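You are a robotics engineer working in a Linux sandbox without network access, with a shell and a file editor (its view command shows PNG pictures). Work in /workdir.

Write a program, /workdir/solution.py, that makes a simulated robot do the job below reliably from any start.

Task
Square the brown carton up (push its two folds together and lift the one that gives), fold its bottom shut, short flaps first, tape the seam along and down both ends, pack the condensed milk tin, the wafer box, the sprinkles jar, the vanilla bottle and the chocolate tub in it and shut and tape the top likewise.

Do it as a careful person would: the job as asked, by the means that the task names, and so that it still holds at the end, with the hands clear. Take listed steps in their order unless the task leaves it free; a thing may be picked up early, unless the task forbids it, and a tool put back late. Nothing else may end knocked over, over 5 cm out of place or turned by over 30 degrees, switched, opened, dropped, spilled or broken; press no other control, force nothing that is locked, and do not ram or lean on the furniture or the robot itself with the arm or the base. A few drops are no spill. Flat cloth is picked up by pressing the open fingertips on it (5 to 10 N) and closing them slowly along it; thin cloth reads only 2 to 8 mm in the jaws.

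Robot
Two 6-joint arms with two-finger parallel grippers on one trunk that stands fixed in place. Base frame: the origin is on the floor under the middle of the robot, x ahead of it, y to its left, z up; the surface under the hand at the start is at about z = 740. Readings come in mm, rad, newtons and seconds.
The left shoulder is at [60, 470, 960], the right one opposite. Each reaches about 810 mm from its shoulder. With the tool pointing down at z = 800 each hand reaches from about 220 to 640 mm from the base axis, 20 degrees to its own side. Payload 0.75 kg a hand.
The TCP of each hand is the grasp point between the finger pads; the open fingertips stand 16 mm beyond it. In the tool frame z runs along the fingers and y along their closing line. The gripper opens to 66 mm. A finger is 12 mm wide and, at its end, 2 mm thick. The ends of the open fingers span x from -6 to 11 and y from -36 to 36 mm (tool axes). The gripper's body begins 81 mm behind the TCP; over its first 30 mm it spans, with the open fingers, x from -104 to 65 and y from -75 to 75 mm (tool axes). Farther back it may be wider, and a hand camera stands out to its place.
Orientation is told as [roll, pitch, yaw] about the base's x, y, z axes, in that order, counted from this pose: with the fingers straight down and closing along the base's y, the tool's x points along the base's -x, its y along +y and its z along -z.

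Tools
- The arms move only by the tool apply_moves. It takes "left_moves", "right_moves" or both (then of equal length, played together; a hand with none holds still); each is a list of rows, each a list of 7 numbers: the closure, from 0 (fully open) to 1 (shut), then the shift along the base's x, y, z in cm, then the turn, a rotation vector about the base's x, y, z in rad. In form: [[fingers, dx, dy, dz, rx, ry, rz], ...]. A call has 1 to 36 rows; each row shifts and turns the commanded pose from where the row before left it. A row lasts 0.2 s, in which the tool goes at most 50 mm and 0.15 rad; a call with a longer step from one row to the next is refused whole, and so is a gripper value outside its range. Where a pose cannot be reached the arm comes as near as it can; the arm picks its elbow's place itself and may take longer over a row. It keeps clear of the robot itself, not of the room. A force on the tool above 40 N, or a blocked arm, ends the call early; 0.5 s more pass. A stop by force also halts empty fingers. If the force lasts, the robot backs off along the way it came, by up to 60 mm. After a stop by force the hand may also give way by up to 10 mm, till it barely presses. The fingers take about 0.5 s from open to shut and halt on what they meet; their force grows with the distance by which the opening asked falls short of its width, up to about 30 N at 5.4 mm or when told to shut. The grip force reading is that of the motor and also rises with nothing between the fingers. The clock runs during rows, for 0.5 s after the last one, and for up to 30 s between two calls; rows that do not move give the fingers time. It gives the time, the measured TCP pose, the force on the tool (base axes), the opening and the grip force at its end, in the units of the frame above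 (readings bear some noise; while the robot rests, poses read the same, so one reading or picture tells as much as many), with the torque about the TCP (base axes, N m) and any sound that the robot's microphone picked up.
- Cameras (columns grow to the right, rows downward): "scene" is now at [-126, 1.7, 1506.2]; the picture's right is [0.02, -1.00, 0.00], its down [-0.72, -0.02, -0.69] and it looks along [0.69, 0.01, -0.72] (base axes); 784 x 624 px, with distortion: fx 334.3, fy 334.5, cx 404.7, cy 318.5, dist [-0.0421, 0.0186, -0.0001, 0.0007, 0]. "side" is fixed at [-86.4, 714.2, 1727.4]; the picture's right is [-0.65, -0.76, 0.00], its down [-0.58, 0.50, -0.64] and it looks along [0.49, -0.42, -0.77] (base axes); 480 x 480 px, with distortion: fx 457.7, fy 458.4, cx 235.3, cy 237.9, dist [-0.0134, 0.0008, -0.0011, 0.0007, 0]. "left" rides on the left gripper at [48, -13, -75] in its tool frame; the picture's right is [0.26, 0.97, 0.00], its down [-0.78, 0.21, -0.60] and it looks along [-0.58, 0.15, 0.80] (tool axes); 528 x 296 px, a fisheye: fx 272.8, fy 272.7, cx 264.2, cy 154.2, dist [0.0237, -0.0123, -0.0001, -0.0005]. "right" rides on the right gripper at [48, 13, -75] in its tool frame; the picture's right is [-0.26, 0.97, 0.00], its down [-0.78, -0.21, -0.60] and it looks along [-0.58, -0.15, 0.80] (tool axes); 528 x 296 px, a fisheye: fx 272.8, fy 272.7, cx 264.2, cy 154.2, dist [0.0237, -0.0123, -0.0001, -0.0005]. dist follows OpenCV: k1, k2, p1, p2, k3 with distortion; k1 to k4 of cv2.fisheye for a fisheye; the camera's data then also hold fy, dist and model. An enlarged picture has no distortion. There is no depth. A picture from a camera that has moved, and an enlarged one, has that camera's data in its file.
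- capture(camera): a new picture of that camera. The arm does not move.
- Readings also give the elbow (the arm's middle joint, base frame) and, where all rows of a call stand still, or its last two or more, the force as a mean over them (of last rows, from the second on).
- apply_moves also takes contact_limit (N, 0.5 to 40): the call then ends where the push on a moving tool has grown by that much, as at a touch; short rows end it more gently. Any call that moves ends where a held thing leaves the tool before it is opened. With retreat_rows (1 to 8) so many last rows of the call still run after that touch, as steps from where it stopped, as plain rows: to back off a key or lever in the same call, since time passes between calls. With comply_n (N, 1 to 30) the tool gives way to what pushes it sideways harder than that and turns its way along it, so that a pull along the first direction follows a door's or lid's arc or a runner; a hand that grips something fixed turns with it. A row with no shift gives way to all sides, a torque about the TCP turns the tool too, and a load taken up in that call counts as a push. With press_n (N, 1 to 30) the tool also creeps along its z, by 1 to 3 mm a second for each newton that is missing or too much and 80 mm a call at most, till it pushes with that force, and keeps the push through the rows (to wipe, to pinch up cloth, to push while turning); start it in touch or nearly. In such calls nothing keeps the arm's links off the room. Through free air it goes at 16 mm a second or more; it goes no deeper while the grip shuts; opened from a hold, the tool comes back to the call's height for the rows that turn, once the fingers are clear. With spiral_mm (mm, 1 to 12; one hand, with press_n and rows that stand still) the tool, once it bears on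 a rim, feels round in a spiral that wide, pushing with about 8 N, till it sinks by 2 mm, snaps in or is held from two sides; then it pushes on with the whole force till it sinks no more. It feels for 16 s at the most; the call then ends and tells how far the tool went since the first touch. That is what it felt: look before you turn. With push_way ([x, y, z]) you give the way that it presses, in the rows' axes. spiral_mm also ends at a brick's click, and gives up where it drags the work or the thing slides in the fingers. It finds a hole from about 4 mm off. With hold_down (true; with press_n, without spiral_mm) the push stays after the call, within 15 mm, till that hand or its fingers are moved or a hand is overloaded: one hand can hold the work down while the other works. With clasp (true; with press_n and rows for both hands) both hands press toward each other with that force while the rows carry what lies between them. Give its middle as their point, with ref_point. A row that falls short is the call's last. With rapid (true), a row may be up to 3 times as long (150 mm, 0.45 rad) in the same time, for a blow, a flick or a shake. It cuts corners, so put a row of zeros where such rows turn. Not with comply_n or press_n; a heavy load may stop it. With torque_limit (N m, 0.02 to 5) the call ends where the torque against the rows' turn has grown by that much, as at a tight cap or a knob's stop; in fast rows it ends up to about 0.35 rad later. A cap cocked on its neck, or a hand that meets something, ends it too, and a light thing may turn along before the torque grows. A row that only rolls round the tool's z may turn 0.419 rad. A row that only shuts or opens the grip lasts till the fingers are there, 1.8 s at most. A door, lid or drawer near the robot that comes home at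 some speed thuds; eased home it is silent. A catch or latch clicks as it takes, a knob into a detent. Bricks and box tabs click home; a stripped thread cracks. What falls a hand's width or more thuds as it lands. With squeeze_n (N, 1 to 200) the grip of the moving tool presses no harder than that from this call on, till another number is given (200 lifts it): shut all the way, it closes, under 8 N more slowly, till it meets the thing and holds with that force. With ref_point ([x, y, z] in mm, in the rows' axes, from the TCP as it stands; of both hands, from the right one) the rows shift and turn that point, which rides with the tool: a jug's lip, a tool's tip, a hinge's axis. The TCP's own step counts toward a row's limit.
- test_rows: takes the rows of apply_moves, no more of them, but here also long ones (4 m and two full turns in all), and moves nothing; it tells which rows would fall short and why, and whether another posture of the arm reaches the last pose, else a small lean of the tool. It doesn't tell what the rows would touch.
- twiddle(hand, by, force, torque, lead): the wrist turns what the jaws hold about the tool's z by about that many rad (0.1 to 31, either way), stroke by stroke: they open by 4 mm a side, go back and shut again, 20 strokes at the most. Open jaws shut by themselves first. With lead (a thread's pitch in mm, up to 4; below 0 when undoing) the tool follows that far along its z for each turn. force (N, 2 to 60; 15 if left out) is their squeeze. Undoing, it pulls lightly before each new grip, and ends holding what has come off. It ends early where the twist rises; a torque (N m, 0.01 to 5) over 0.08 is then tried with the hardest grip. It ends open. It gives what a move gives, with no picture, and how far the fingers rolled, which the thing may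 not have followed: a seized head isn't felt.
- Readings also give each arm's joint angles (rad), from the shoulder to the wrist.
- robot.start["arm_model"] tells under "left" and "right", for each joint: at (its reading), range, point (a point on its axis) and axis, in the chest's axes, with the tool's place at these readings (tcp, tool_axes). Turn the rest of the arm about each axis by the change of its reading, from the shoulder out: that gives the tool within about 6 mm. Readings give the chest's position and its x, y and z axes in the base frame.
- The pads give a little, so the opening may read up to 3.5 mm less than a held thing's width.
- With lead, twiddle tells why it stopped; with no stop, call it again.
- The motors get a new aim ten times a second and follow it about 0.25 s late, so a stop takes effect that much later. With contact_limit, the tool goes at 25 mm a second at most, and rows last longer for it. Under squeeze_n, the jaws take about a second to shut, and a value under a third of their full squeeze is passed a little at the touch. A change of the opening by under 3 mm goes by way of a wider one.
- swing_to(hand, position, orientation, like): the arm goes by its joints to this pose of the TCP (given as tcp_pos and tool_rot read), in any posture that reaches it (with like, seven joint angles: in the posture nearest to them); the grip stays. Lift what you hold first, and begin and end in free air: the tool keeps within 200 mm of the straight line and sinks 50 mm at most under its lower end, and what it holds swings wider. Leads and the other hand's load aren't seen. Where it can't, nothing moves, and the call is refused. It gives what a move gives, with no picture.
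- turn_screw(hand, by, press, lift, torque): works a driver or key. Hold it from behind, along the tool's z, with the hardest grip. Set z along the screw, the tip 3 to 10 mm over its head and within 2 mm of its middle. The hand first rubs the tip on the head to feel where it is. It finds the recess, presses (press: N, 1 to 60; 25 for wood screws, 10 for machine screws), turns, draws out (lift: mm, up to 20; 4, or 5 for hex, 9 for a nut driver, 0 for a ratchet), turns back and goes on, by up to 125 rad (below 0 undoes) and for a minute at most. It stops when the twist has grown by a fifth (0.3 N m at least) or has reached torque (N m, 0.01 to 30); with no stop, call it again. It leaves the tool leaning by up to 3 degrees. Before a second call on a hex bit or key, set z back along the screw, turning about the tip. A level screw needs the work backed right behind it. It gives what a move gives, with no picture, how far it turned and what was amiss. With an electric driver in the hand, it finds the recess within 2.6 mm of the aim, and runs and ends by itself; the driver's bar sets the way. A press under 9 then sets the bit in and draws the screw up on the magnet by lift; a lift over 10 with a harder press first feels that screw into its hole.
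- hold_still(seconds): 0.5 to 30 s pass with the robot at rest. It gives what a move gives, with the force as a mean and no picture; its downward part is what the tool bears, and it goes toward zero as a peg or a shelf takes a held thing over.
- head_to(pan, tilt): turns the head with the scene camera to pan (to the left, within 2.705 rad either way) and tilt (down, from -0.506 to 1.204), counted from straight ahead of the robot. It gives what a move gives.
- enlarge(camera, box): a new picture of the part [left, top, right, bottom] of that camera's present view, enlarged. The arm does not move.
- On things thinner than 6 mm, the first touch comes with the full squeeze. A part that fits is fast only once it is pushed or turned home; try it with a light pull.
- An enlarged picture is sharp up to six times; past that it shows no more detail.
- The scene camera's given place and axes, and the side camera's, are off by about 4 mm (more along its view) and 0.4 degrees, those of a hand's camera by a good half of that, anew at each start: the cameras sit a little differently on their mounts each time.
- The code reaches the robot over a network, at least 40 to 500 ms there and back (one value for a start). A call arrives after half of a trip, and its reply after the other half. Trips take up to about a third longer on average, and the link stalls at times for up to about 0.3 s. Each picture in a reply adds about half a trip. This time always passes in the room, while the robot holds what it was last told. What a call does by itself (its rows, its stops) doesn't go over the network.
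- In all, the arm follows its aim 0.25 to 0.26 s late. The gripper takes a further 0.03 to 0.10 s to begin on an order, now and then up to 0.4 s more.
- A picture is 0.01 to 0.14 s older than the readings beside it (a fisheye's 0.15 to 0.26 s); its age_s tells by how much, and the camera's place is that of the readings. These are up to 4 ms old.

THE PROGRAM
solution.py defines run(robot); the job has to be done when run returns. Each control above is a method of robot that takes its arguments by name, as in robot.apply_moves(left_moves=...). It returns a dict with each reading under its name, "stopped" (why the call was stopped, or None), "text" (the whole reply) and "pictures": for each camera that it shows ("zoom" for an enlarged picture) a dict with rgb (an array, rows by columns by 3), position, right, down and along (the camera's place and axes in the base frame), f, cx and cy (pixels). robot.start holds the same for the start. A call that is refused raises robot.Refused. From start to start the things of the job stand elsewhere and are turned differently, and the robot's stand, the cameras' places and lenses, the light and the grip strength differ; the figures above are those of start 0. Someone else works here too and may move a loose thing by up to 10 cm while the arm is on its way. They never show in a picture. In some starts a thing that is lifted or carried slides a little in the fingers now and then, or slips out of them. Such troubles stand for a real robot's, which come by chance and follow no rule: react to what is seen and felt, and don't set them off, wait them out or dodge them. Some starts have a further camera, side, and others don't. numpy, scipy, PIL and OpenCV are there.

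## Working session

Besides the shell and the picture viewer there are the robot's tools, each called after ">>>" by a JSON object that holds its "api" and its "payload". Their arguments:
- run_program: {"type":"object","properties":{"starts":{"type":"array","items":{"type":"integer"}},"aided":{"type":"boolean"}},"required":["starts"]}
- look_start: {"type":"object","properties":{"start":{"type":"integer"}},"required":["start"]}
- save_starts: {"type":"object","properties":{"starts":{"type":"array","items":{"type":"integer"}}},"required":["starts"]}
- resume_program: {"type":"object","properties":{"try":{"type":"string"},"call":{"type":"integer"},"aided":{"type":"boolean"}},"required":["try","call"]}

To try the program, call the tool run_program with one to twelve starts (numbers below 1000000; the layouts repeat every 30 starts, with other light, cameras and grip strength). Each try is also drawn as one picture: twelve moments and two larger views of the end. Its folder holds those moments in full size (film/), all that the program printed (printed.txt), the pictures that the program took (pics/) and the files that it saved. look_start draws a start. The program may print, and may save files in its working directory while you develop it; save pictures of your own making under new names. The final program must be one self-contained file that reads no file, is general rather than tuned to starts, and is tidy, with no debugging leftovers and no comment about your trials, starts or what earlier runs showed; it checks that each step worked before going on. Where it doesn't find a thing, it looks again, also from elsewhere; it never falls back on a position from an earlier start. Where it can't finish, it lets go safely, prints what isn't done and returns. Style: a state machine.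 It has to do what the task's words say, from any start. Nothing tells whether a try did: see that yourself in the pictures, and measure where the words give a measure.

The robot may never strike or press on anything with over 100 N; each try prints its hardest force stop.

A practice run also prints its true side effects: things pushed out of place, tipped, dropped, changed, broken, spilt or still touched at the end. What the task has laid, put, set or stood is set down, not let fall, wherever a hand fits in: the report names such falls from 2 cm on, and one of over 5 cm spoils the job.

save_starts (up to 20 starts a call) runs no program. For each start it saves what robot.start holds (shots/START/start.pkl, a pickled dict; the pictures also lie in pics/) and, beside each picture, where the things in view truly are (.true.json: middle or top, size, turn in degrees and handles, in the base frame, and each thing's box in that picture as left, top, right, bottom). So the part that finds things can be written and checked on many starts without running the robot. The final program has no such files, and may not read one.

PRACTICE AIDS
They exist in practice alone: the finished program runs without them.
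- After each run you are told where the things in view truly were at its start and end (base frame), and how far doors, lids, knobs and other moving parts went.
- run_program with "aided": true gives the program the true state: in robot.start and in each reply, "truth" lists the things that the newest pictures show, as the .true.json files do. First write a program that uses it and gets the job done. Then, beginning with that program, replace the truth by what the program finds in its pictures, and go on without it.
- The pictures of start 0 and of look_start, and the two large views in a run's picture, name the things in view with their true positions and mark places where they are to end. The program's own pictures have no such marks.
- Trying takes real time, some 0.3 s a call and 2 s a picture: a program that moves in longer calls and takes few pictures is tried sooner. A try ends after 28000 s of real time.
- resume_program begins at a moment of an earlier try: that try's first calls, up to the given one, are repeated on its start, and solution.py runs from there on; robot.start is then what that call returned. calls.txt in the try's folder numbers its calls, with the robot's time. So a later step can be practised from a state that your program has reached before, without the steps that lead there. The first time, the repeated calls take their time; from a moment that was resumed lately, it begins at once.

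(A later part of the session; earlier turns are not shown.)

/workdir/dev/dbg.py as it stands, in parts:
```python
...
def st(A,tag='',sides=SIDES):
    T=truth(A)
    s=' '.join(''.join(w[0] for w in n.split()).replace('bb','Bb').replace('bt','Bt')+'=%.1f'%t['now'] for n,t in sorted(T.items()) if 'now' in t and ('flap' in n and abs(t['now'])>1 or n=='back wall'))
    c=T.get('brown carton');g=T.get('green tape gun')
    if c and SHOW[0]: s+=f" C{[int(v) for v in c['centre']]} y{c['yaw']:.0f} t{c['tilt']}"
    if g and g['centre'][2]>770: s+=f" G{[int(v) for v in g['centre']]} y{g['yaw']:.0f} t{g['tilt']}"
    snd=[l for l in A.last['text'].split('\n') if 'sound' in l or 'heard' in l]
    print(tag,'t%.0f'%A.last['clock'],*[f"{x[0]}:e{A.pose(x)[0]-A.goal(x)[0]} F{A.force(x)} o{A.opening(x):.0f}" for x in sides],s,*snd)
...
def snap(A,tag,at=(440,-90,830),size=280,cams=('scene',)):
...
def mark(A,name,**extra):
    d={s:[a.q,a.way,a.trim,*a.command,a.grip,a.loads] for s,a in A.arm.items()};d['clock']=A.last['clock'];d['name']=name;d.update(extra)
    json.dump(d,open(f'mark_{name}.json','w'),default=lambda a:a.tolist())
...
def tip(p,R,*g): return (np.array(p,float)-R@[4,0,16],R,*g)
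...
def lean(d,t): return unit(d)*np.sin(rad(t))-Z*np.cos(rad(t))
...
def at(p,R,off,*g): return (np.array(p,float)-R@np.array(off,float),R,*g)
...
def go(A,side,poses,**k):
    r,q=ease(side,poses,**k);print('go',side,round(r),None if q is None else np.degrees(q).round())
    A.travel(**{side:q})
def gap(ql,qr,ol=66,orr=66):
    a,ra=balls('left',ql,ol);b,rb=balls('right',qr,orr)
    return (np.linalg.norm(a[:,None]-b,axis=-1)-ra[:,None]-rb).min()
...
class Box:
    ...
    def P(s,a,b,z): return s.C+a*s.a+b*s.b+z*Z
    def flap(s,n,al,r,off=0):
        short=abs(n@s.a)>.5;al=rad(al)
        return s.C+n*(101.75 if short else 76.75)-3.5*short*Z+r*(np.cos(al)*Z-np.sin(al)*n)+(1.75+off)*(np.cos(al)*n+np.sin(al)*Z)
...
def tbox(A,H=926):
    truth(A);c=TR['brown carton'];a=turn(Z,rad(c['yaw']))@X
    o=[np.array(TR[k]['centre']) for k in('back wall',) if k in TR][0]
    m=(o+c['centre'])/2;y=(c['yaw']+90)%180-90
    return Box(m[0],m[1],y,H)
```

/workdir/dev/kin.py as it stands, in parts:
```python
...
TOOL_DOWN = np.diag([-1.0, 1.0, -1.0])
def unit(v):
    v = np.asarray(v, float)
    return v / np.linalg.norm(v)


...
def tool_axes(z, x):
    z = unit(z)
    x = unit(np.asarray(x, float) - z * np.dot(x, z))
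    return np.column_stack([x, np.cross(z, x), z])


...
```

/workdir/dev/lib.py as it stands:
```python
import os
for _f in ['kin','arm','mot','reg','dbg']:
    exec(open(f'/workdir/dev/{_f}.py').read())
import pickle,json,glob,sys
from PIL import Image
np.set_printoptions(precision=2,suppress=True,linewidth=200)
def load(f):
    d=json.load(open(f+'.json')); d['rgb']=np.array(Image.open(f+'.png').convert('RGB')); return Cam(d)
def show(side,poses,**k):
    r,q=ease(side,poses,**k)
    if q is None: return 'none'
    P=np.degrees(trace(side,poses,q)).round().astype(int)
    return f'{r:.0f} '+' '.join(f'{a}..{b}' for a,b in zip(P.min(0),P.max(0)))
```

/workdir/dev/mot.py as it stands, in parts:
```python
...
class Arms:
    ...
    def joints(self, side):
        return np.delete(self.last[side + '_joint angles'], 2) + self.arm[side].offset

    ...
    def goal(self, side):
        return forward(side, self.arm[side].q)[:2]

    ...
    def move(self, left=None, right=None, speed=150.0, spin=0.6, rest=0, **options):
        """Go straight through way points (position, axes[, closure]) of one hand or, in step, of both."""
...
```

View /workdir/v/a.jpg

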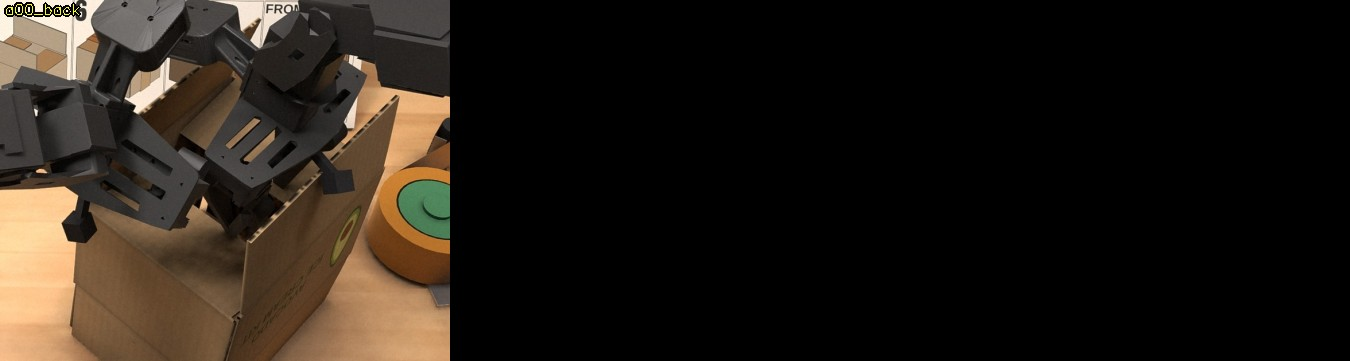

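```bash
cd /workdir && ls runs/033_start0/film; cat runs/033_start0/calls.txt | tail -22 | cut -c1-150
```

```text
00_42s.png
01_49s.png
02_54s.png
03_61s.png
04_67s.png
05_73s.png
06_85s.png
07_90s.png
08_96s.png
09_99s.png
10_106s.png
11_108s.png
36 73.6 s apply_moves
37 74.5 s apply_moves
38 75.7 s apply_moves
39 77.2 s apply_moves
40 78.5 s apply_moves
41 82.3 s apply_moves
42 84.6 s apply_moves
43 86.5 s apply_moves
44 87.9 s apply_moves
45 89.8 s apply_moves
46 91.7 s apply_moves
47 93.3 s apply_moves
48 94.6 s apply_moves
49 96.1 s apply_moves
50 97.6 s apply_moves
51 99.0 s apply_moves
52 99.2 s capture
53 99.5 s enlarge
54 101.2 s apply_moves
55 103.1 s apply_moves
56 106.3 s apply_moves
57 107.6 s apply_moves
```

View /workdir/runs/033_start0/film.png

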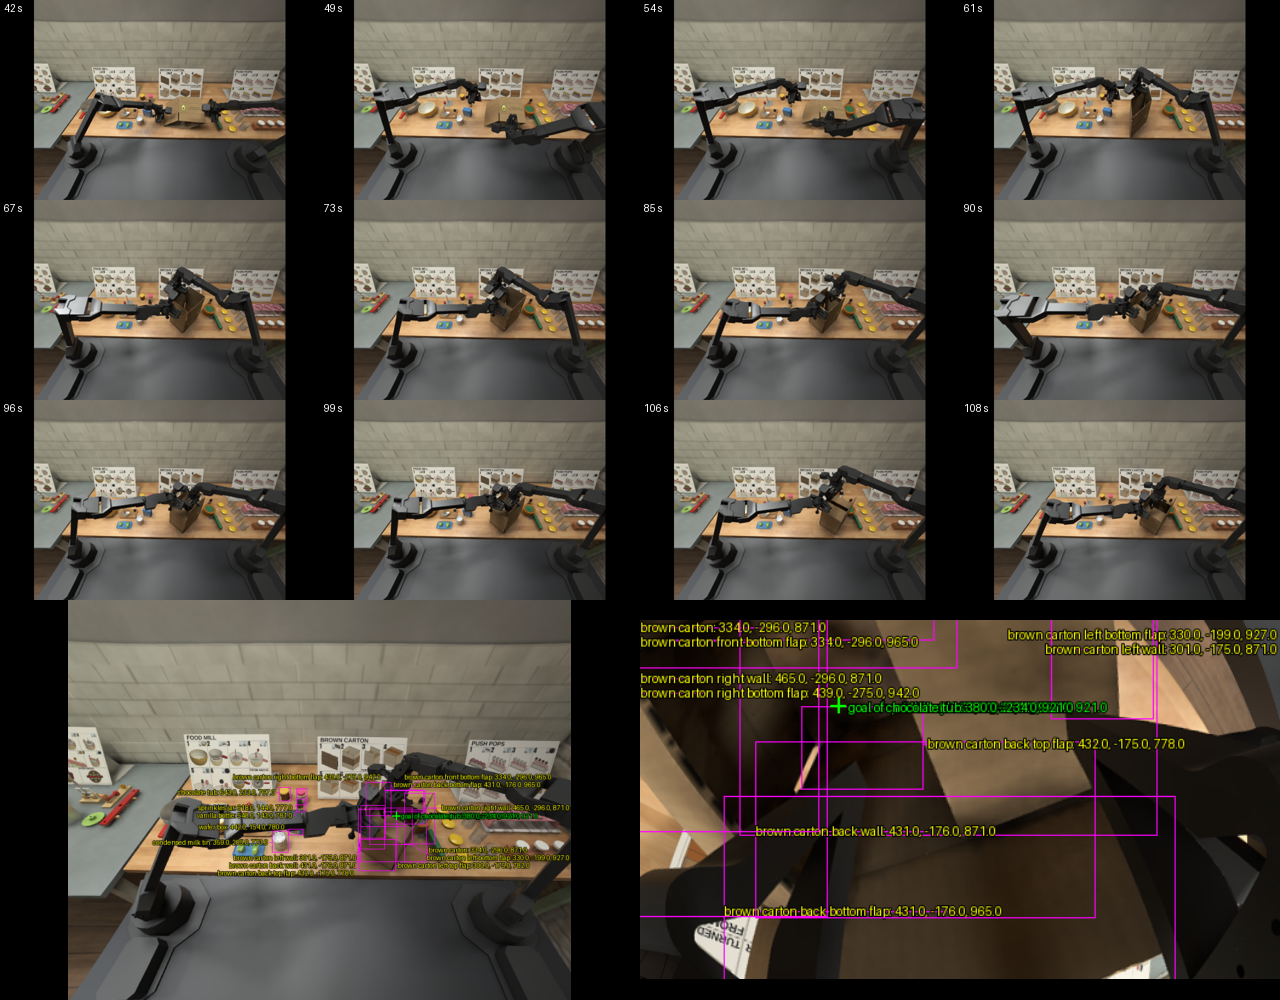

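```bash
cd /workdir; cat dev/e6.py dev/t2.py; cat > dev/e18.py <<'E'
def exp(A):
    A.move(right=(None,None));B=tbox(A,927);a,b=B.a,B.b
    d=unit(a-b)
    Lb=lambda al,off=0,r=55,t=65:tip(B.flap(b,al,r,off+2)-65*a,tool_axes(lean(d,t),-d),1)
    A.move(left=[Lb(0,40,110),Lb(0,30),Lb(0,10)]);print(gap(A.joints('left'),A.joints('right'),0))
    A.move(left=[Lb(al) for al in(0,15,30,45)],speed=40);st(A,'b45');print(gap(A.joints('left'),A.joints('right'),0))
    snap(A,'back',B.C,180)
    A.move(right=(A.goal('right')[0]+110*Z-20*b,None));st(A,'up',[])
    RF=tool_axes(lean(b,40),-b);Rf=lambda al,off=0,r=55:tip(B.flap(-b,al,r,off)+30*a,RF,0)
    A.move(right=[Rf(0,50,110),Rf(0,25)]);st(A,'out',[])
    A.move(left=[Lb(60,t=58),Lb(75,t=50),Lb(90,t=45),Lb(98,t=45)],speed=50);st(A,'b98',['left'])
    A.move(left=[Lb(60,20,t=50),Lb(30,80,t=50)]);st(A,'rest',[])
    B=tbox(A,927);a,b=B.a,B.b
    A.move(right=[Rf(al,3) for al in(0,15,30,45)],speed=50);st(A,'f45',[])
    A.move(right=[Rf(al,3) for al in(60,75,90,98)],speed=50);st(A,'f90',['right'])
    A.move(right=[Rf(60,30),Rf(40,80)]);st(A,'rest',[])
    A.move(right=([380,-400,1050],TOOL_DOWN))
    snap(A,'rest',B.C,180,('scene','side'));mark(A,'folded')
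E
dev/mk e18.py 33 span
```

```text
def exp(A):
    A.arm['right'].loads=[(HOLD.T@([-125,45,0]-GRIP),-3.7*Z)]
    A.swing('right',*gunpose([540,-100,860],use(-X,20)),like=A.joints('right'))
    for k,(x,y,z,psi) in enumerate([(530,-22,752,20),(540,-110,745,55),(520,-190,742,0),(340,-100,735,40)]):
        Rg=use(-X,psi)
        A.move(right=[gunpose([x,y,810],Rg),gunpose([x,y,780],Rg)]);gst(A,'near')
        A.move(right=gunpose([x,y,z],Rg),speed=20,rest=5);gst(A,f'press')
        A.move(right=gunpose([x-60,y,z],Rg),speed=20);gst(A,f'pull')
        A.move(right=gunpose([x-70,y,800],Rg),speed=40);gst(A,f'up')
        snap(A,f'up{k}',(x-40,y,770),90,('side',))
    print(A.last['text'][:200])
from lib import *
H2=turn(Y,rad(-48))@TOOL_DOWN@turn(Z,np.pi)
def tape(B,H):
    T=-B.a;g=lambda a,z,psi:(B.P(a,0,z)+use(T,psi)@GRIP,use(T,psi)@H)
    return [g(130,-60,0),g(115,14,0),g(0,14,20),g(-115,14,50),g(-115,-65,50),g(-120,-65,30)]
def f(x):return '  -' if x<-99 else '%3d'%x
for yaw in(45,30,15,0,-15,-30,-45,-60,-75):
    out=[]
    for x in(400,470):
      for y in(-60,-130,-200):
        out.append(''.join(f(min(ease('right',tape(Box(x,y,yaw,h),H))[0] for h in(926,851))) for H in(HOLD,H2)))
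    print('%3d'%yaw,' |'.join(out))
/workdir/runs/033_start0 ['45', '89.8', 's', 'apply_moves'] 89.8
```

>>> {"api": "resume_program", "payload": {"try": "033_start0", "call": 45, "aided": true}}

```text
start 0: the program ran to its end; ended at 114 s after 16 calls; force stops 0; side effects: none; picture: runs/034_start0/film.png
truly, at the start (base frame, mm): brown carton middle [493.0, -44.0, 742.0], turned -94.0 degrees; condensed milk tin middle [359.0, 205.0, 773.0], turned -3.0 degrees; brown carton inside top [444.0, -40.0, 818.0], turned -94.0 degrees; wafer box middle [442.0, 154.0, 780.0], turned 74.0 degrees; sprinkles jar middle [618.0, 144.0, 777.0], turned -4.0 degrees; vanilla bottle middle [548.0, 143.0, 781.0], turned 172.0 degrees; chocolate tub middle [643.0, 233.0, 767.0], turned 63.0 degrees; brown carton left bottom flap middle [405.0, -12.0, 748.0], turned to 0.0 degrees (shut 90.0, open 0.0); brown carton front bottom flap middle [399.0, -37.0, 742.0], turned to 0.0 degrees (shut 90.0, open 0.0); brown carton back bottom flap middle [388.0, -186.0, 751.0], turned to 0.0 degrees (shut 90.0, open 0.0); brown carton left wall middle [495.0, -19.0, 748.0], turned to 2.0 degrees (shut 90.0, open 0.0); brown carton back wall middle [481.0, -193.0, 751.0], turned to 178.0 degrees (shut 90.0, open 0.0); brown carton left top flap middle [585.0, -26.0, 748.0], turned to 0.0 degrees (shut 90.0, open 0.0); brown carton front top flap middle [587.0, -51.0, 742.0], turned to 0.0 degrees (shut 90.0, open 0.0); brown carton back top flap middle [575.0, -201.0, 751.0], turned to 0.0 degrees (shut 90.0, open 0.0); yellow pudding basin middle [465.0, 510.0, 776.0], turned -90.0 degrees
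truly, at the end (base frame, mm): brown carton middle [365.0, -157.0, 871.0], turned -30.0 degrees; condensed milk tin middle [359.0, 205.0, 773.0], turned -3.0 degrees; brown carton inside top [404.0, -90.0, 921.0], turned -30.0 degrees; wafer box middle [442.0, 154.0, 780.0], turned 74.0 degrees; sprinkles jar middle [618.0, 144.0, 777.0], turned -4.0 degrees; vanilla bottle middle [548.0, 143.0, 781.0], turned 172.0 degrees; chocolate tub middle [643.0, 233.0, 767.0], turned 63.0 degrees; brown carton back bottom flap middle [441.0, -28.0, 965.0], turned to 7.4 degrees (shut 90.0, open 0.0); brown carton left bottom flap middle [347.0, -57.0, 938.0], turned to 68.0 degrees (shut 90.0, open 0.0); brown carton right bottom flap middle [461.0, -124.0, 936.0], turned to 69.9 degrees (shut 90.0, open 0.0); brown carton back wall middle [443.0, -24.0, 871.0], turned to 90.2 degrees (shut 90.0, open 0.0); brown carton front bottom flap middle [366.0, -156.0, 965.0], turned to 1.5 degrees (shut 90.0, open 0.0); brown carton left wall middle [316.0, -39.0, 871.0], turned to 89.8 degrees (shut 90.0, open 0.0); brown carton right wall middle [492.0, -142.0, 871.0], turned to 89.8 degrees (shut 90.0, open 0.0); brown carton back top flap middle [442.0, -25.0, 778.0], turned to 2.2 degrees (shut 90.0, open 0.0); brown carton left top flap middle [316.0, -38.0, 782.0], turned to -1.3 degrees (shut 90.0, open 0.0)
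truly, parts that move: brown carton left bottom flap turns from 90 (shut) to 0 (open) degrees: 0 at the start, 0 to 98.6 on the way, 68 at the end; brown carton front bottom flap turns from 90 (shut) to 0 (open) degrees: 0 at the start, 0 to 4.7 on the way, 1.5 at the end; brown carton back bottom flap turns from 90 (shut) to 0 (open) degrees: 0 at the start, 0 to 34.9 on the way, 7.4 at the end; brown carton left wall turns from 90 (shut) to 0 (open) degrees: 2 at the start, 2 to 89.8 on the way, 89.8 at the end; brown carton back wall turns from 90 (shut) to 0 (open) degrees: 178 at the start, 90.2 to 178 on the way, 90.2 at the end; brown carton left top flap turns from 90 (shut) to 0 (open) degrees: 0 at the start, -1.4 to 0 on the way, -1.3 at the end; brown carton front top flap turns from 90 (shut) to 0 (open) degrees: 0 at the start, -0.3 to 1.6 on the way, -0.3 at the end; brown carton back top flap turns from 90 (shut) to 0 (open) degrees: 0 at the start, -4.4 to 2.2 on the way, 2.2 at the end
```

```bash
cd /workdir && dev/last 3 450
```

```text
/workdir/runs/034_start0
73.92888665498008
b45 t96 l:e[9.2 3.5 7. ] F[3. 4.8 6.8] o0 r:e[2.6 -2.1 2. ] F[0.3 -3.3 8. ] o66 Bbf=34.3 bw=92.6 fbf=1.7 ftf=1.6 lbf=98.6 ltf=-1.3 rbf=98.3 C[336, -202, 871] y-45 t90
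57.4415233808967
up t98 Bbf=14.3 Btf=-1.3 bw=92.6 lbf=69.7 ltf=-1.3 rbf=87.7 C[328, -227, 871] y-39 t90
out t100 Bbf=14.3 bw=92.5 lbf=69.7 ltf=-1.3 rbf=87.7 C[330, -227, 871] y-39 t90
b98 t102 l:e[22.7 9. 18.6] F[6.2 9.8 12. ] o0 Bbf=10.9 Btf=-4.4 bw=91.2 fbf=4.7 lbf=69.8 ltf=-1.3 rbf=81.5 C[345, -242, 872] y-33 t90
rest t104 Bbf=7.4 bw=90.2 lbf=68.1 rbf=69.9 C[340, -225, 871] y-25 t90
f45 t107 Bbf=7.4 bw=90.2 fbf=1.3 lbf=68.1 rbf=69.9 C[357, -184, 885] y-27 t95
f90 t109 r:e[-0.6 -0.1 -1.3] F[0.6 -0.2 2.5] o66 Bbf=7.4 bw=90.2 fbf=1.5 lbf=68.0 rbf=69.9 C[365, -157, 871] y-30 t90
rest t111 Bbf=7.4 Btf=2.2 bw=90.2 fbf=1.5 lbf=68.0 rbf=69.9 C[365, -157, 871] y-30 t90
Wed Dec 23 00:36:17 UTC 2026
```

View /workdir/v/a.jpg

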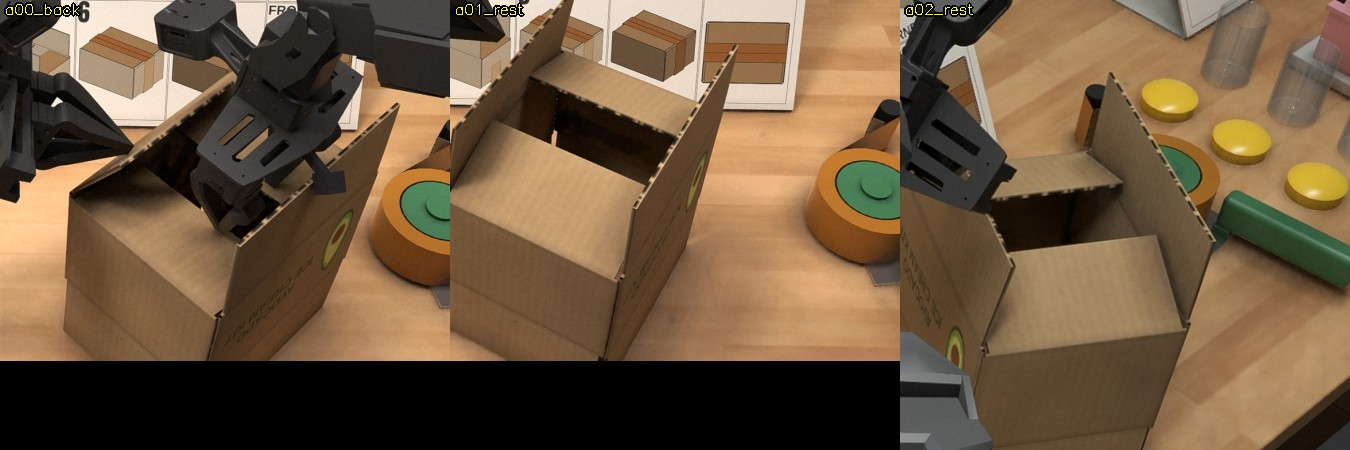

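```bash
cd /workdir; cat > dev/e18.py <<'E'
TIP=np.array([4,0,16.])
def exp(A):
    A.move(right=(None,None));B=tbox(A,927);a,b=B.a,B.b
    d=unit(a-b);G=lambda:print(round(gap(A.joints('left'),A.joints('right'),0)),end=' ')
    Lb=lambda al,off=0,r=55,t=65:tip(B.flap(b,al,r,off+2)-65*a,tool_axes(lean(d,t),-d),1)
    A.move(left=[Lb(0,40,110),Lb(0,30),Lb(0,10)]);G()
    A.move(left=[Lb(al) for al in(0,15,30,45)]+[Lb(60,t=58),Lb(75,t=52),Lb(90,t=48)],speed=40);G();st(A,'b90')
    A.arm['left'].loads=[(TIP,10*Z)];A.move(left=Lb(90,t=48),rest=2);st(A,'press')
    snap(A,'back',B.C,180)
    A.move(right=(A.goal('right')[0]+110*Z-20*b+30*a,None));G();st(A,'up',[])
    RF=tool_axes(lean(b,40),-b);Rf=lambda al,off=0,r=55:tip(B.flap(-b,al,r,off)-20*a,RF,0)
    A.move(right=[Rf(0,50,110),Rf(0,25)]);st(A,'out',[])
    B=tbox(A,927);a,b=B.a,B.b
    A.move(right=[Rf(al,3) for al in(0,15,30,45)],speed=50);st(A,'f45',[])
    A.move(right=[Rf(al,3) for al in(60,75,90,98)],speed=50);G();st(A,'f90')
    snap(A,'shut',B.C,180);A.arm['left'].loads=[]
    A.move(right=[Rf(60,30),Rf(40,80)],left=[Lb(60,30,t=50),Lb(30,80,t=50)]);st(A,'rest',[])
    A.move(right=([380,-400,1050],TOOL_DOWN))
    snap(A,'rest',B.C,180);mark(A,'folded')
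E
dev/mk e18.py 33 span
```

```text
/workdir/runs/033_start0 ['45', '89.8', 's', 'apply_moves'] 89.8
```

>>> {"api": "resume_program", "payload": {"try": "033_start0", "call": 45, "aided": true}}

```text
start 0: the program ran to its end; ended at 113 s after 14 calls; force stops 0; side effects: none; picture: runs/035_start0/film.png
truly, at the start (base frame, mm): brown carton middle [493.0, -44.0, 742.0], turned -94.0 degrees; condensed milk tin middle [359.0, 205.0, 773.0], turned -3.0 degrees; brown carton inside top [444.0, -40.0, 818.0], turned -94.0 degrees; wafer box middle [442.0, 154.0, 780.0], turned 74.0 degrees; sprinkles jar middle [618.0, 144.0, 777.0], turned -4.0 degrees; vanilla bottle middle [548.0, 143.0, 781.0], turned 172.0 degrees; chocolate tub middle [643.0, 233.0, 767.0], turned 63.0 degrees; brown carton left bottom flap middle [405.0, -12.0, 748.0], turned to 0.0 degrees (shut 90.0, open 0.0); brown carton front bottom flap middle [399.0, -37.0, 742.0], turned to 0.0 degrees (shut 90.0, open 0.0); brown carton back bottom flap middle [388.0, -186.0, 751.0], turned to 0.0 degrees (shut 90.0, open 0.0); brown carton left wall middle [495.0, -19.0, 748.0], turned to 2.0 degrees (shut 90.0, open 0.0); brown carton back wall middle [481.0, -193.0, 751.0], turned to 178.0 degrees (shut 90.0, open 0.0); brown carton left top flap middle [585.0, -26.0, 748.0], turned to 0.0 degrees (shut 90.0, open 0.0); brown carton front top flap middle [587.0, -51.0, 742.0], turned to 0.0 degrees (shut 90.0, open 0.0); brown carton back top flap middle [575.0, -201.0, 751.0], turned to 0.0 degrees (shut 90.0, open 0.0); yellow pudding basin middle [465.0, 510.0, 776.0], turned -90.0 degrees
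truly, at the end (base frame, mm): brown carton middle [375.0, -161.0, 871.0], turned -46.0 degrees; condensed milk tin middle [359.0, 205.0, 773.0], turned -3.0 degrees; brown carton inside top [430.0, -107.0, 921.0], turned -46.0 degrees; wafer box middle [442.0, 154.0, 780.0], turned 74.0 degrees; sprinkles jar middle [618.0, 144.0, 777.0], turned -4.0 degrees; vanilla bottle middle [548.0, 143.0, 781.0], turned 172.0 degrees; chocolate tub middle [643.0, 233.0, 767.0], turned 63.0 degrees; brown carton back bottom flap middle [468.0, -79.0, 951.0], turned to 51.6 degrees (shut 90.0, open 0.0); brown carton left bottom flap middle [387.0, -65.0, 926.0], turned to 85.3 degrees (shut 90.0, open 0.0); brown carton front bottom flap middle [376.0, -160.0, 965.0], turned to 1.0 degrees (shut 90.0, open 0.0); brown carton left wall middle [361.0, -37.0, 871.0], turned to 87.4 degrees (shut 90.0, open 0.0); brown carton back wall middle [489.0, -58.0, 871.0], turned to 92.6 degrees (shut 90.0, open 0.0); brown carton right bottom flap middle [478.0, -154.0, 924.0], turned to 88.7 degrees (shut 90.0, open 0.0); brown carton right wall middle [504.0, -182.0, 871.0], turned to 87.4 degrees (shut 90.0, open 0.0); brown carton left top flap middle [361.0, -36.0, 782.0], turned to -1.3 degrees (shut 90.0, open 0.0); brown carton back top flap middle [488.0, -59.0, 778.0], turned to 2.0 degrees (shut 90.0, open 0.0)
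truly, parts that move: brown carton left bottom flap turns from 90 (shut) to 0 (open) degrees: 0 at the start, 0 to 98.9 on the way, 85.3 at the end; brown carton front bottom flap turns from 90 (shut) to 0 (open) degrees: 0 at the start, 0 to 3.2 on the way, 1 at the end; brown carton back bottom flap turns from 90 (shut) to 0 (open) degrees: 0 at the start, 0 to 90.5 on the way, 51.6 at the end; brown carton left wall turns from 90 (shut) to 0 (open) degrees: 2 at the start, 2 to 87.4 on the way, 87.4 at the end; brown carton back wall turns from 90 (shut) to 0 (open) degrees: 178 at the start, 92.6 to 178 on the way, 92.6 at the end; brown carton left top flap turns from 90 (shut) to 0 (open) degrees: 0 at the start, -1.3 to 0 on the way, -1.3 at the end; brown carton front top flap turns from 90 (shut) to 0 (open) degrees: 0 at the start, -0.9 to 1.8 on the way, -0.9 at the end; brown carton back top flap turns from 90 (shut) to 0 (open) degrees: 0 at the start, -0.6 to 2 on the way, 2 at the end
```

```bash
cd /workdir && dev/last 3 450; cat dev/e5.py
```

```text
/workdir/runs/035_start0
74 37 b90 t97 l:e[6.9 0.4 9.1] F[-1.9 5.7 4.1] o0 r:e[2.6 -2.1 2. ] F[1.4 -1.2 6.6] o66 Bbf=82.6 bw=92.6 fbf=1.9 ftf=1.7 lbf=98.8 ltf=-1.3 rbf=98.6 C[336, -202, 871] y-45 t90
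press t98 l:e[0.6 -1.1 2.7] F[0.1 1. 6.3] o0 r:e[2.2 -2. 1. ] F[1.9 -1.4 7.2] o66 Bbf=90.4 bw=92.6 fbf=2.3 ftf=1.8 lbf=98.9 ltf=-1.3 rbf=98.7 C[336, -202, 871] y-45 t90
57 up t100 Bbf=90.3 bw=92.6 fbf=1.4 lbf=90.0 ltf=-1.3 rbf=90.0 C[336, -202, 871] y-45 t90
out t103 Bbf=90.3 bw=92.6 fbf=1.4 lbf=90.0 ltf=-1.3 rbf=90.0 C[336, -202, 871] y-45 t90
f45 t105 Bbf=84.6 bw=92.6 fbf=3.2 lbf=89.1 ltf=-1.3 rbf=89.6 C[364, -176, 872] y-44 t90
47 f90 t107 l:e[-1.4 -1.2 -0.5] F[-1. 1.8 5.3] o0 r:e[0.5 -1.7 -1.1] F[-0.6 -2.1 4.5] o66 Bbf=75.2 bw=92.6 fbf=1.5 lbf=89.0 ltf=-1.3 rbf=89.3 C[376, -162, 871] y-44 t90
rest t110 Bbf=51.6 Btf=2.0 bw=92.6 lbf=85.3 ltf=-1.3 rbf=88.7 C[375, -161, 871] y-46 t90
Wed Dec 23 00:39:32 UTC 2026
def exp(A):
    Rg=turn(Z,rad(7));G=np.array([445,-399,769.])-Rg@[-141.5,50.5,0]
    A.swing('right',*gunpose(G+120*Z,Rg))
    A.move(right=gunpose(G+25*Z,Rg,.2));A.settle('right')
    A.move(right=gunpose(G,Rg),speed=40);gst(A,'down')
    A.move(right=(None,None,1),rest=3);gst(A,'grip')
    A.arm['right'].loads=[(HOLD.T@([-125,45,0]-GRIP),-3.7*Z)]
    A.move(right=gunpose(G+120*Z,Rg),speed=60);gst(A,f'lift')
    A.move(right=gunpose(G+[0,150,250],Rg))
    A.move(right=gunpose([560,-150,850],use(-X,30)));gst(A,'use');print(A.joints('right'))
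    A.move(right=gunpose([560,-150,780],use(-X,30)));gst(A,'near')
    snap(A,'use',(500,-150,830),150,('scene','right'))
    for z in(770,765,760,755):
        A.move(right=gunpose([560,-150,z],use(-X,30)));gst(A,f'z{z}')
    snap(A,'touch',(540,-150,760),100,('scene','side'))
    for x in(550,530,500,470):
        A.move(right=gunpose([x,-150,756],use(-X,30)),speed=30);gst(A,f'x{x}')
    snap(A,'pulled',(520,-150,760),100,('scene','side'))
    print(A.last['text'][-300:])
```

View /workdir/v/a.jpg

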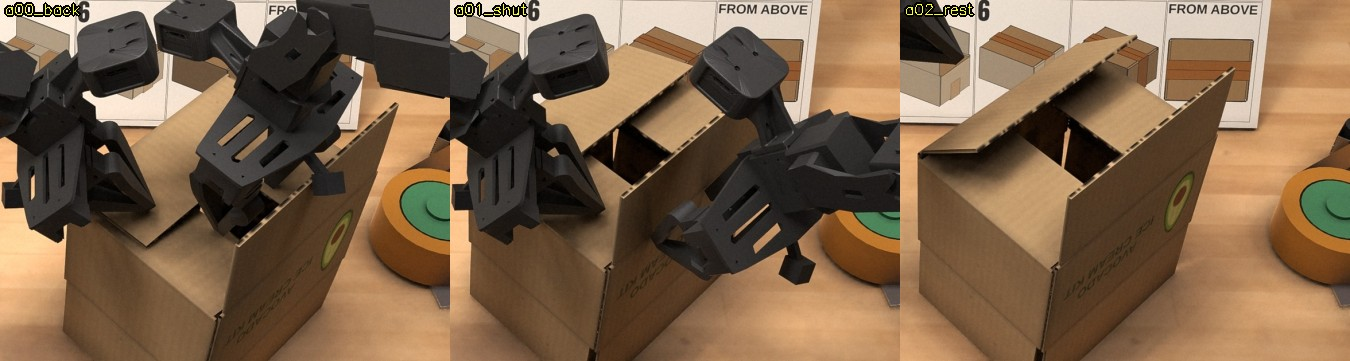

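```bash
cd /workdir && python3 - <<'E'
s=open('dev/e18.py').read()
s=s.replace("(TIP,10*Z)","(TIP,22*Z)").replace("    snap(A,'back',B.C,180)\n","")
s=s.replace("st(A,'out',[])","st(A,'out',[]);mark(A,'out')")
s=s.replace("    A.move(right=[Rf(al,3) for al in(0,15,30,45)],speed=50);st(A,'f45',[])","    for al in(0,8,16,24,34,45):\n        A.move(right=Rf(al,3),speed=30);st(A,f'f{al}')\n        if al==16:snap(A,'f16',B.P(0,-75,20),110,('scene','right'))")
open('dev/e18.py','w').write(s)
E
dev/mk e18.py 33 span
```

```text
/workdir/runs/033_start0 ['45', '89.8', 's', 'apply_moves'] 89.8
```

>>> {"api": "resume_program", "payload": {"try": "033_start0", "call": 45, "aided": true}}

```text
start 0: the program ran to its end; ended at 117 s after 20 calls; force stops 0; side effects: none; picture: runs/036_start0/film.png
truly, at the start (base frame, mm): brown carton middle [493.0, -44.0, 742.0], turned -94.0 degrees; condensed milk tin middle [359.0, 205.0, 773.0], turned -3.0 degrees; brown carton inside top [444.0, -40.0, 818.0], turned -94.0 degrees; wafer box middle [442.0, 154.0, 780.0], turned 74.0 degrees; sprinkles jar middle [618.0, 144.0, 777.0], turned -4.0 degrees; vanilla bottle middle [548.0, 143.0, 781.0], turned 172.0 degrees; chocolate tub middle [643.0, 233.0, 767.0], turned 63.0 degrees; brown carton left bottom flap middle [405.0, -12.0, 748.0], turned to 0.0 degrees (shut 90.0, open 0.0); brown carton front bottom flap middle [399.0, -37.0, 742.0], turned to 0.0 degrees (shut 90.0, open 0.0); brown carton back bottom flap middle [388.0, -186.0, 751.0], turned to 0.0 degrees (shut 90.0, open 0.0); brown carton left wall middle [495.0, -19.0, 748.0], turned to 2.0 degrees (shut 90.0, open 0.0); brown carton back wall middle [481.0, -193.0, 751.0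], turned to 178.0 degrees (shut 90.0, open 0.0); brown carton left top flap middle [585.0, -26.0, 748.0], turned to 0.0 degrees (shut 90.0, open 0.0); brown carton front top flap middle [587.0, -51.0, 742.0], turned to 0.0 degrees (shut 90.0, open 0.0); brown carton back top flap middle [575.0, -201.0, 751.0], turned to 0.0 degrees (shut 90.0, open 0.0); yellow pudding basin middle [465.0, 510.0, 776.0], turned -90.0 degrees
truly, at the end (base frame, mm): brown carton middle [371.0, -159.0, 871.0], turned -48.0 degrees; condensed milk tin middle [359.0, 205.0, 773.0], turned -3.0 degrees; brown carton inside top [428.0, -107.0, 921.0], turned -48.0 degrees; wafer box middle [442.0, 154.0, 780.0], turned 74.0 degrees; sprinkles jar middle [618.0, 144.0, 777.0], turned -4.0 degrees; vanilla bottle middle [548.0, 143.0, 781.0], turned 172.0 degrees; chocolate tub middle [643.0, 233.0, 767.0], turned 63.0 degrees; brown carton back bottom flap middle [467.0, -81.0, 950.0], turned to 52.6 degrees (shut 90.0, open 0.0); brown carton left bottom flap middle [386.0, -63.0, 925.0], turned to 87.1 degrees (shut 90.0, open 0.0); brown carton front bottom flap middle [372.0, -158.0, 965.0], turned to 1.3 degrees (shut 90.0, open 0.0); brown carton left wall middle [362.0, -34.0, 871.0], turned to 87.4 degrees (shut 90.0, open 0.0); brown carton back wall middle [489.0, -61.0, 871.0], turned to 92.6 degrees (shut 90.0, open 0.0); brown carton right bottom flap middle [474.0, -156.0, 924.0], turned to 88.8 degrees (shut 90.0, open 0.0); brown carton right wall middle [498.0, -186.0, 871.0], turned to 87.4 degrees (shut 90.0, open 0.0); brown carton left top flap middle [361.0, -34.0, 781.0], turned to -1.2 degrees (shut 90.0, open 0.0); brown carton back top flap middle [486.0,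 -64.0, 778.0], turned to 6.0 degrees (shut 90.0, open 0.0)
truly, parts that move: brown carton left bottom flap turns from 90 (shut) to 0 (open) degrees: 0 at the start, 0 to 105.4 on the way, 87.1 at the end; brown carton front bottom flap turns from 90 (shut) to 0 (open) degrees: 0 at the start, 0 to 11.4 on the way, 1.3 at the end; brown carton back bottom flap turns from 90 (shut) to 0 (open) degrees: 0 at the start, 0 to 90.6 on the way, 52.6 at the end; brown carton left wall turns from 90 (shut) to 0 (open) degrees: 2 at the start, 2 to 87.5 on the way, 87.4 at the end; brown carton back wall turns from 90 (shut) to 0 (open) degrees: 178 at the start, 92.5 to 178 on the way, 92.6 at the end; brown carton left top flap turns from 90 (shut) to 0 (open) degrees: 0 at the start, -1.3 to 0 on the way, -1.2 at the end; brown carton front top flap turns from 90 (shut) to 0 (open) degrees: 0 at the start, -3.1 to 1.9 on the way, -2.5 at the end; brown carton back top flap turns from 90 (shut) to 0 (open) degrees: 0 at the start, -0.4 to 9.9 on the way, 6 at the end
```

```bash
cd /workdir && dev/last 4 390
```

```text
/workdir/runs/036_start0
74 38 b90 t97 l:e[6.9 0.4 10.9] F[-2.5 5.9 4. ] o0 r:e[2.6 -2.1 2. ] F[1.8 -1.6 6.7] o66 Bbf=82.0 bw=92.6 fbf=1.9 ftf=1.8 lbf=98.8 ltf=-1.3 rbf=98.6 C[336, -202, 871] y-45 t90
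press t98 l:e[0.6 -1. 1.8] F[-0.9 1.9 15.9] o0 r:e[2.2 -2. 1. ] F[2. -1.3 6.7] o66 Bbf=90.6 bw=92.6 fbf=2.2 ftf=1.9 lbf=98.9 ltf=-1.3 rbf=98.7 C[336, -202, 871] y-45 t90
57 up t100 Bbf=90.5 bw=92.6 fbf=1.4 lbf=94.2 ltf=-1.3 rbf=96.0 C[336, -202, 871] y-45 t90
out t102 Bbf=90.4 bw=92.6 fbf=1.4 lbf=90.9 ltf=-1.3 rbf=92.8 C[336, -202, 871] y-45 t90
f0 t104 l:e[0.3 -1.1 2.1] F[-0.9 0.9 15. ] o0 r:e[2.3 0.2 1.3] F[-3.4 -3.1 -0.5] o66 Bbf=90.3 bw=92.6 fbf=1.4 lbf=90.1 ltf=-1.3 rbf=91.4 C[336, -202, 871] y-45 t90
f8 t105 l:e[0.3 -1.1 2.1] F[-1.1 2.3 15.6] o0 r:e[1.1 -1.1 0.2] F[-4.7 -4. 0. ] o66 Bbf=90.3 Btf=1.9 bw=92.6 fbf=3.1 lbf=90.0 ltf=-1.3 rbf=90.7 C[338, -200, 871] y-45 t90
f16 t106 l:e[0.3 -0.9 1.8] F[-1.1 1.5 14.8] o0 r:e[1.2 -0.8 1.1] F[-5. -6. 0.9] o66 Bbf=90.3 Btf=5.4 bw=92.6 fbf=5.6 lbf=90.0 ltf=-1.3 rbf=90.3 C[341, -196, 871] y-45 t90
f24 t108 l:e[0.4 -0.7 1.7] F[-0.5 1. 13. ] o0 r:e[1.3 -0.2 2.2] F[-5.2 -4.7 2.8] o66 Bbf=90.3 Btf=9.9 bw=92.6 fbf=7.0 lbf=90.0 ltf=-1.3 rbf=90.3 C[346, -192, 871] y-45 t90
f34 t108 l:e[0.4 -0.5 -1.6] F[-0.3 -0.2 15. ] o0 r:e[1.2 0.4 -0.4] F[-4.9 -4.3 -0.5] o66 Bbf=90.3 bw=92.5 fbf=3.9 ftf=-1.6 lbf=91.2 ltf=-1.3 rbf=90.0 C[356, -183, 871] y-44 t90
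f45 t110 l:e[1.7 0.3 -3.1] F[1.7 0.4 12. ] o0 r:e[1.8 0.8 3.2] F[-4.6 -6.6 3.1] o66 Bbf=90.1 bw=92.6 fbf=11.4 ftf=-3.1 lbf=92.4 ltf=-1.3 rbf=89.8 C[358, -181, 871] y-44 t90
44 f90 t112 l:e[-2.6 -1. -10.2] F[1.6 -3.3 9. ] o0 r:e[0. -1.4 -1.1] F[0.3 -1. 3.1] o66 Bbf=80.9 bw=92.6 fbf=1.5 ftf=-2.6 lbf=105.3 ltf=-1.2 rbf=89.5 C[375, -161, 871] y-45 t91
rest t114 Bbf=52.6 Btf=6.0 bw=92.6 fbf=1.3 lbf=87.1 ltf=-1.2 rbf=88.8 C[371, -159, 871] y-48 t90
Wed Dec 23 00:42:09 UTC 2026
```

View /workdir/v/a.jpg

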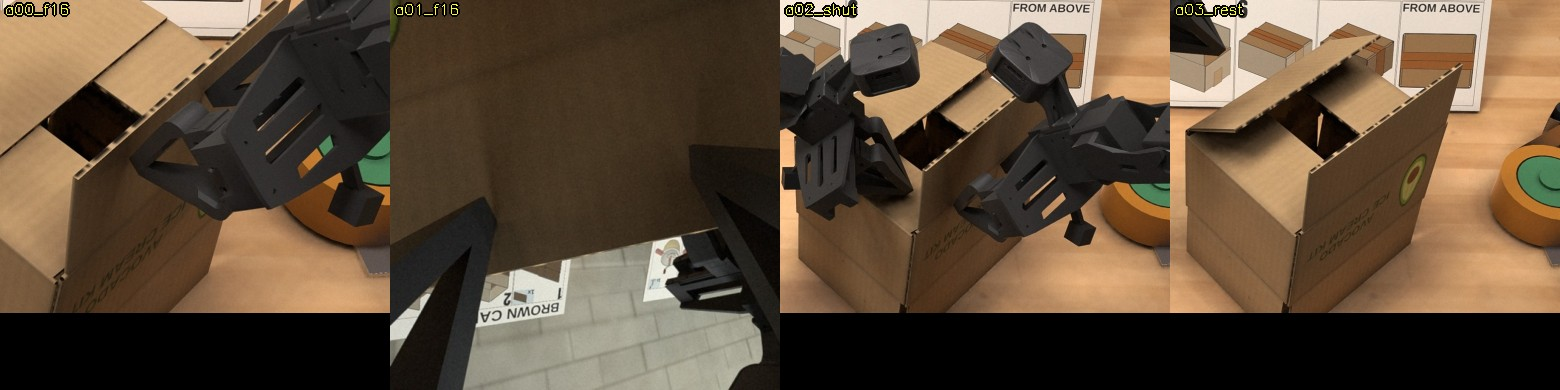

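```bash
cd /workdir && cat > dev/e19.py <<'E'
TIP=np.array([4,0,16.])
def exp(A):
    A.move(right=(None,None));B=tbox(A,927);a,b=B.a,B.b
    RF=tool_axes(lean(b,40),-b);Rf=lambda al,off=0,r=55:tip(B.flap(-b,al,r,off)-50*a,RF,0)
    A.move(right=[Rf(0,10),Rf(14,3)],speed=100);st(A,'f14',[])
    for k in range(3):A.move(right=(None,None),rest=3);st(A,'w',[])
    A.move(right=Rf(0,25));st(A,'back',[])
    A.arm['left'].loads=[];A.move(left=(A.goal('left')[0]+60*Z+50*b,None,0));B=tbox(A,927);a,b=B.a,B.b
    RC=tool_axes(lean(-b,45)+.35*a,-a);Lc=lambda o:at(B.P(-30,78.5-23+o,1.75-23+o),RC,[4,0,16],0)
    go(A,'left',[Lc(70),Lc(0)]);A.move(left=Lc(0),speed=50);st(A,'corner')
    A.arm['left'].loads=[(TIP,12*Z)];A.move(left=Lc(0),rest=2);st(A,'press')
    Rf=lambda al,off=0,r=55:tip(B.flap(-b,al,r,off)-30*a,RF,0)
    for al in(0,15,30,45,60,75,90,98):
        A.move(right=Rf(al,3),speed=40);st(A,f'f{al}',[])
    st(A,'');snap(A,'shut',B.C,180);A.arm['left'].loads=[]
    A.move(right=[Rf(60,30),Rf(40,80)],left=Lc(90));st(A,'rest',[])
    A.move(right=([380,-400,1050],TOOL_DOWN))
    snap(A,'rest',B.C,180);mark(A,'folded')
E
dev/mk e19.py 36 out
```

```text
/workdir/runs/036_start0 ['51', '102.1', 's', 'apply_moves'] 102.1
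```

>>> {"api": "resume_program", "payload": {"try": "036_start0", "call": 51, "aided": true}}

```text
start 0: the program ran to its end; ended at 112 s after 7 calls; force stops 0; side effects: none; picture: runs/037_start0/film.png
truly, at the start (base frame, mm): brown carton middle [493.0, -44.0, 742.0], turned -94.0 degrees; condensed milk tin middle [359.0, 205.0, 773.0], turned -3.0 degrees; brown carton inside top [444.0, -40.0, 818.0], turned -94.0 degrees; wafer box middle [442.0, 154.0, 780.0], turned 74.0 degrees; sprinkles jar middle [618.0, 144.0, 777.0], turned -4.0 degrees; vanilla bottle middle [548.0, 143.0, 781.0], turned 172.0 degrees; chocolate tub middle [643.0, 233.0, 767.0], turned 63.0 degrees; brown carton left bottom flap middle [405.0, -12.0, 748.0], turned to 0.0 degrees (shut 90.0, open 0.0); brown carton front bottom flap middle [399.0, -37.0, 742.0], turned to 0.0 degrees (shut 90.0, open 0.0); brown carton back bottom flap middle [388.0, -186.0, 751.0], turned to 0.0 degrees (shut 90.0, open 0.0); brown carton left wall middle [495.0, -19.0, 748.0], turned to 2.0 degrees (shut 90.0, open 0.0); brown carton back wall middle [481.0, -193.0, 751.0], turned to 178.0 degrees (shut 90.0, open 0.0); brown carton left top flap middle [585.0, -26.0, 748.0], turned to 0.0 degrees (shut 90.0, open 0.0); brown carton front top flap middle [587.0, -51.0, 742.0], turned to 0.0 degrees (shut 90.0, open 0.0); brown carton back top flap middle [575.0, -201.0, 751.0], turned to 0.0 degrees (shut 90.0, open 0.0); yellow pudding basin middle [465.0, 510.0, 776.0], turned -90.0 degrees
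truly, at the end (base frame, mm): brown carton middle [342.0, -193.0, 871.0], turned -48.0 degrees; condensed milk tin middle [359.0, 205.0, 773.0], turned -3.0 degrees; brown carton inside top [399.0, -142.0, 921.0], turned -48.0 degrees; wafer box middle [442.0, 154.0, 780.0], turned 74.0 degrees; sprinkles jar middle [618.0, 144.0, 777.0], turned -4.0 degrees; vanilla bottle middle [548.0, 143.0, 781.0], turned 172.0 degrees; chocolate tub middle [643.0, 233.0, 767.0], turned 63.0 degrees; brown carton front bottom flap middle [342.0, -192.0, 965.0], turned to 1.0 degrees (shut 90.0, open 0.0); brown carton back bottom flap middle [440.0, -114.0, 953.0], turned to 46.7 degrees (shut 90.0, open 0.0); brown carton left bottom flap middle [357.0, -97.0, 927.0], turned to 84.4 degrees (shut 90.0, open 0.0); brown carton left wall middle [333.0, -68.0, 871.0], turned to 87.5 degrees (shut 90.0, open 0.0); brown carton back wall middle [460.0, -95.0, 871.0], turned to 92.5 degrees (shut 90.0, open 0.0); brown carton right bottom flap middle [445.0, -191.0, 924.0], turned to 88.6 degrees (shut 90.0, open 0.0); brown carton front top flap middle [341.0, -193.0, 778.0], turned to -0.3 degrees (shut 90.0, open 0.0); brown carton right wall middle [469.0, -220.0, 871.0], turned to 87.5 degrees (shut 90.0, open 0.0); brown carton left top flap middle [333.0, -67.0, 782.0], turned to -1.3 degrees (shut 90.0, open 0.0)
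truly, parts that move: brown carton left bottom flap turns from 90 (shut) to 0 (open) degrees: 0 at the start, 0 to 98.9 on the way, 84.4 at the end; brown carton front bottom flap turns from 90 (shut) to 0 (open) degrees: 0 at the start, 0 to 5.6 on the way, 1 at the end; brown carton back bottom flap turns from 90 (shut) to 0 (open) degrees: 0 at the start, 0 to 90.6 on the way, 46.7 at the end; brown carton left wall turns from 90 (shut) to 0 (open) degrees: 2 at the start, 2 to 87.5 on the way, 87.5 at the end; brown carton back wall turns from 90 (shut) to 0 (open) degrees: 178 at the start, 92.5 to 178 on the way, 92.5 at the end; brown carton left top flap turns from 90 (shut) to 0 (open) degrees: 0 at the start, -1.3 to 0 on the way, -1.3 at the end; brown carton front top flap turns from 90 (shut) to 0 (open) degrees: 0 at the start, -0.3 to 1.9 on the way, -0.3 at the end; brown carton back top flap turns from 90 (shut) to 0 (open) degrees: 0 at the start, -0.4 to 5.1 on the way, 4.8 at the end
```

```bash
cd /workdir && dev/last 3 450
```

```text
/workdir/runs/037_start0
f14 t104 Bbf=90.3 Btf=4.0 bw=92.6 fbf=5.2 lbf=90.0 ltf=-1.3 rbf=90.7 C[340, -198, 871] y-45 t90
w t106 Bbf=90.3 Btf=4.7 bw=92.6 fbf=5.6 lbf=90.0 ltf=-1.3 rbf=90.1 C[341, -197, 871] y-45 t90
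w t108 Bbf=90.3 Btf=4.9 bw=92.6 fbf=5.6 lbf=90.0 ltf=-1.3 rbf=90.0 C[341, -197, 871] y-45 t90
w t109 Bbf=90.3 Btf=5.1 bw=92.6 fbf=5.6 lbf=90.0 ltf=-1.3 rbf=90.0 C[341, -197, 871] y-45 t90
back t110 Bbf=90.3 Btf=4.8 bw=92.6 fbf=1.3 lbf=90.0 ltf=-1.3 rbf=90.0 C[341, -197, 871] y-45 t90
=50);st(A,'corner')
 ~~^^^^^^^^^^^^^^^^^^^^^^^^^
 File "solution.py", line 445, in go
 r,q=ease(side,poses,**k);print('go',side,round(r),None if q is None else np.degrees(q).round())
 ~~~~~^^^
OverflowError: cannot convert float infinity to integer
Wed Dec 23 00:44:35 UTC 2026
```

View /workdir/v/a.jpg

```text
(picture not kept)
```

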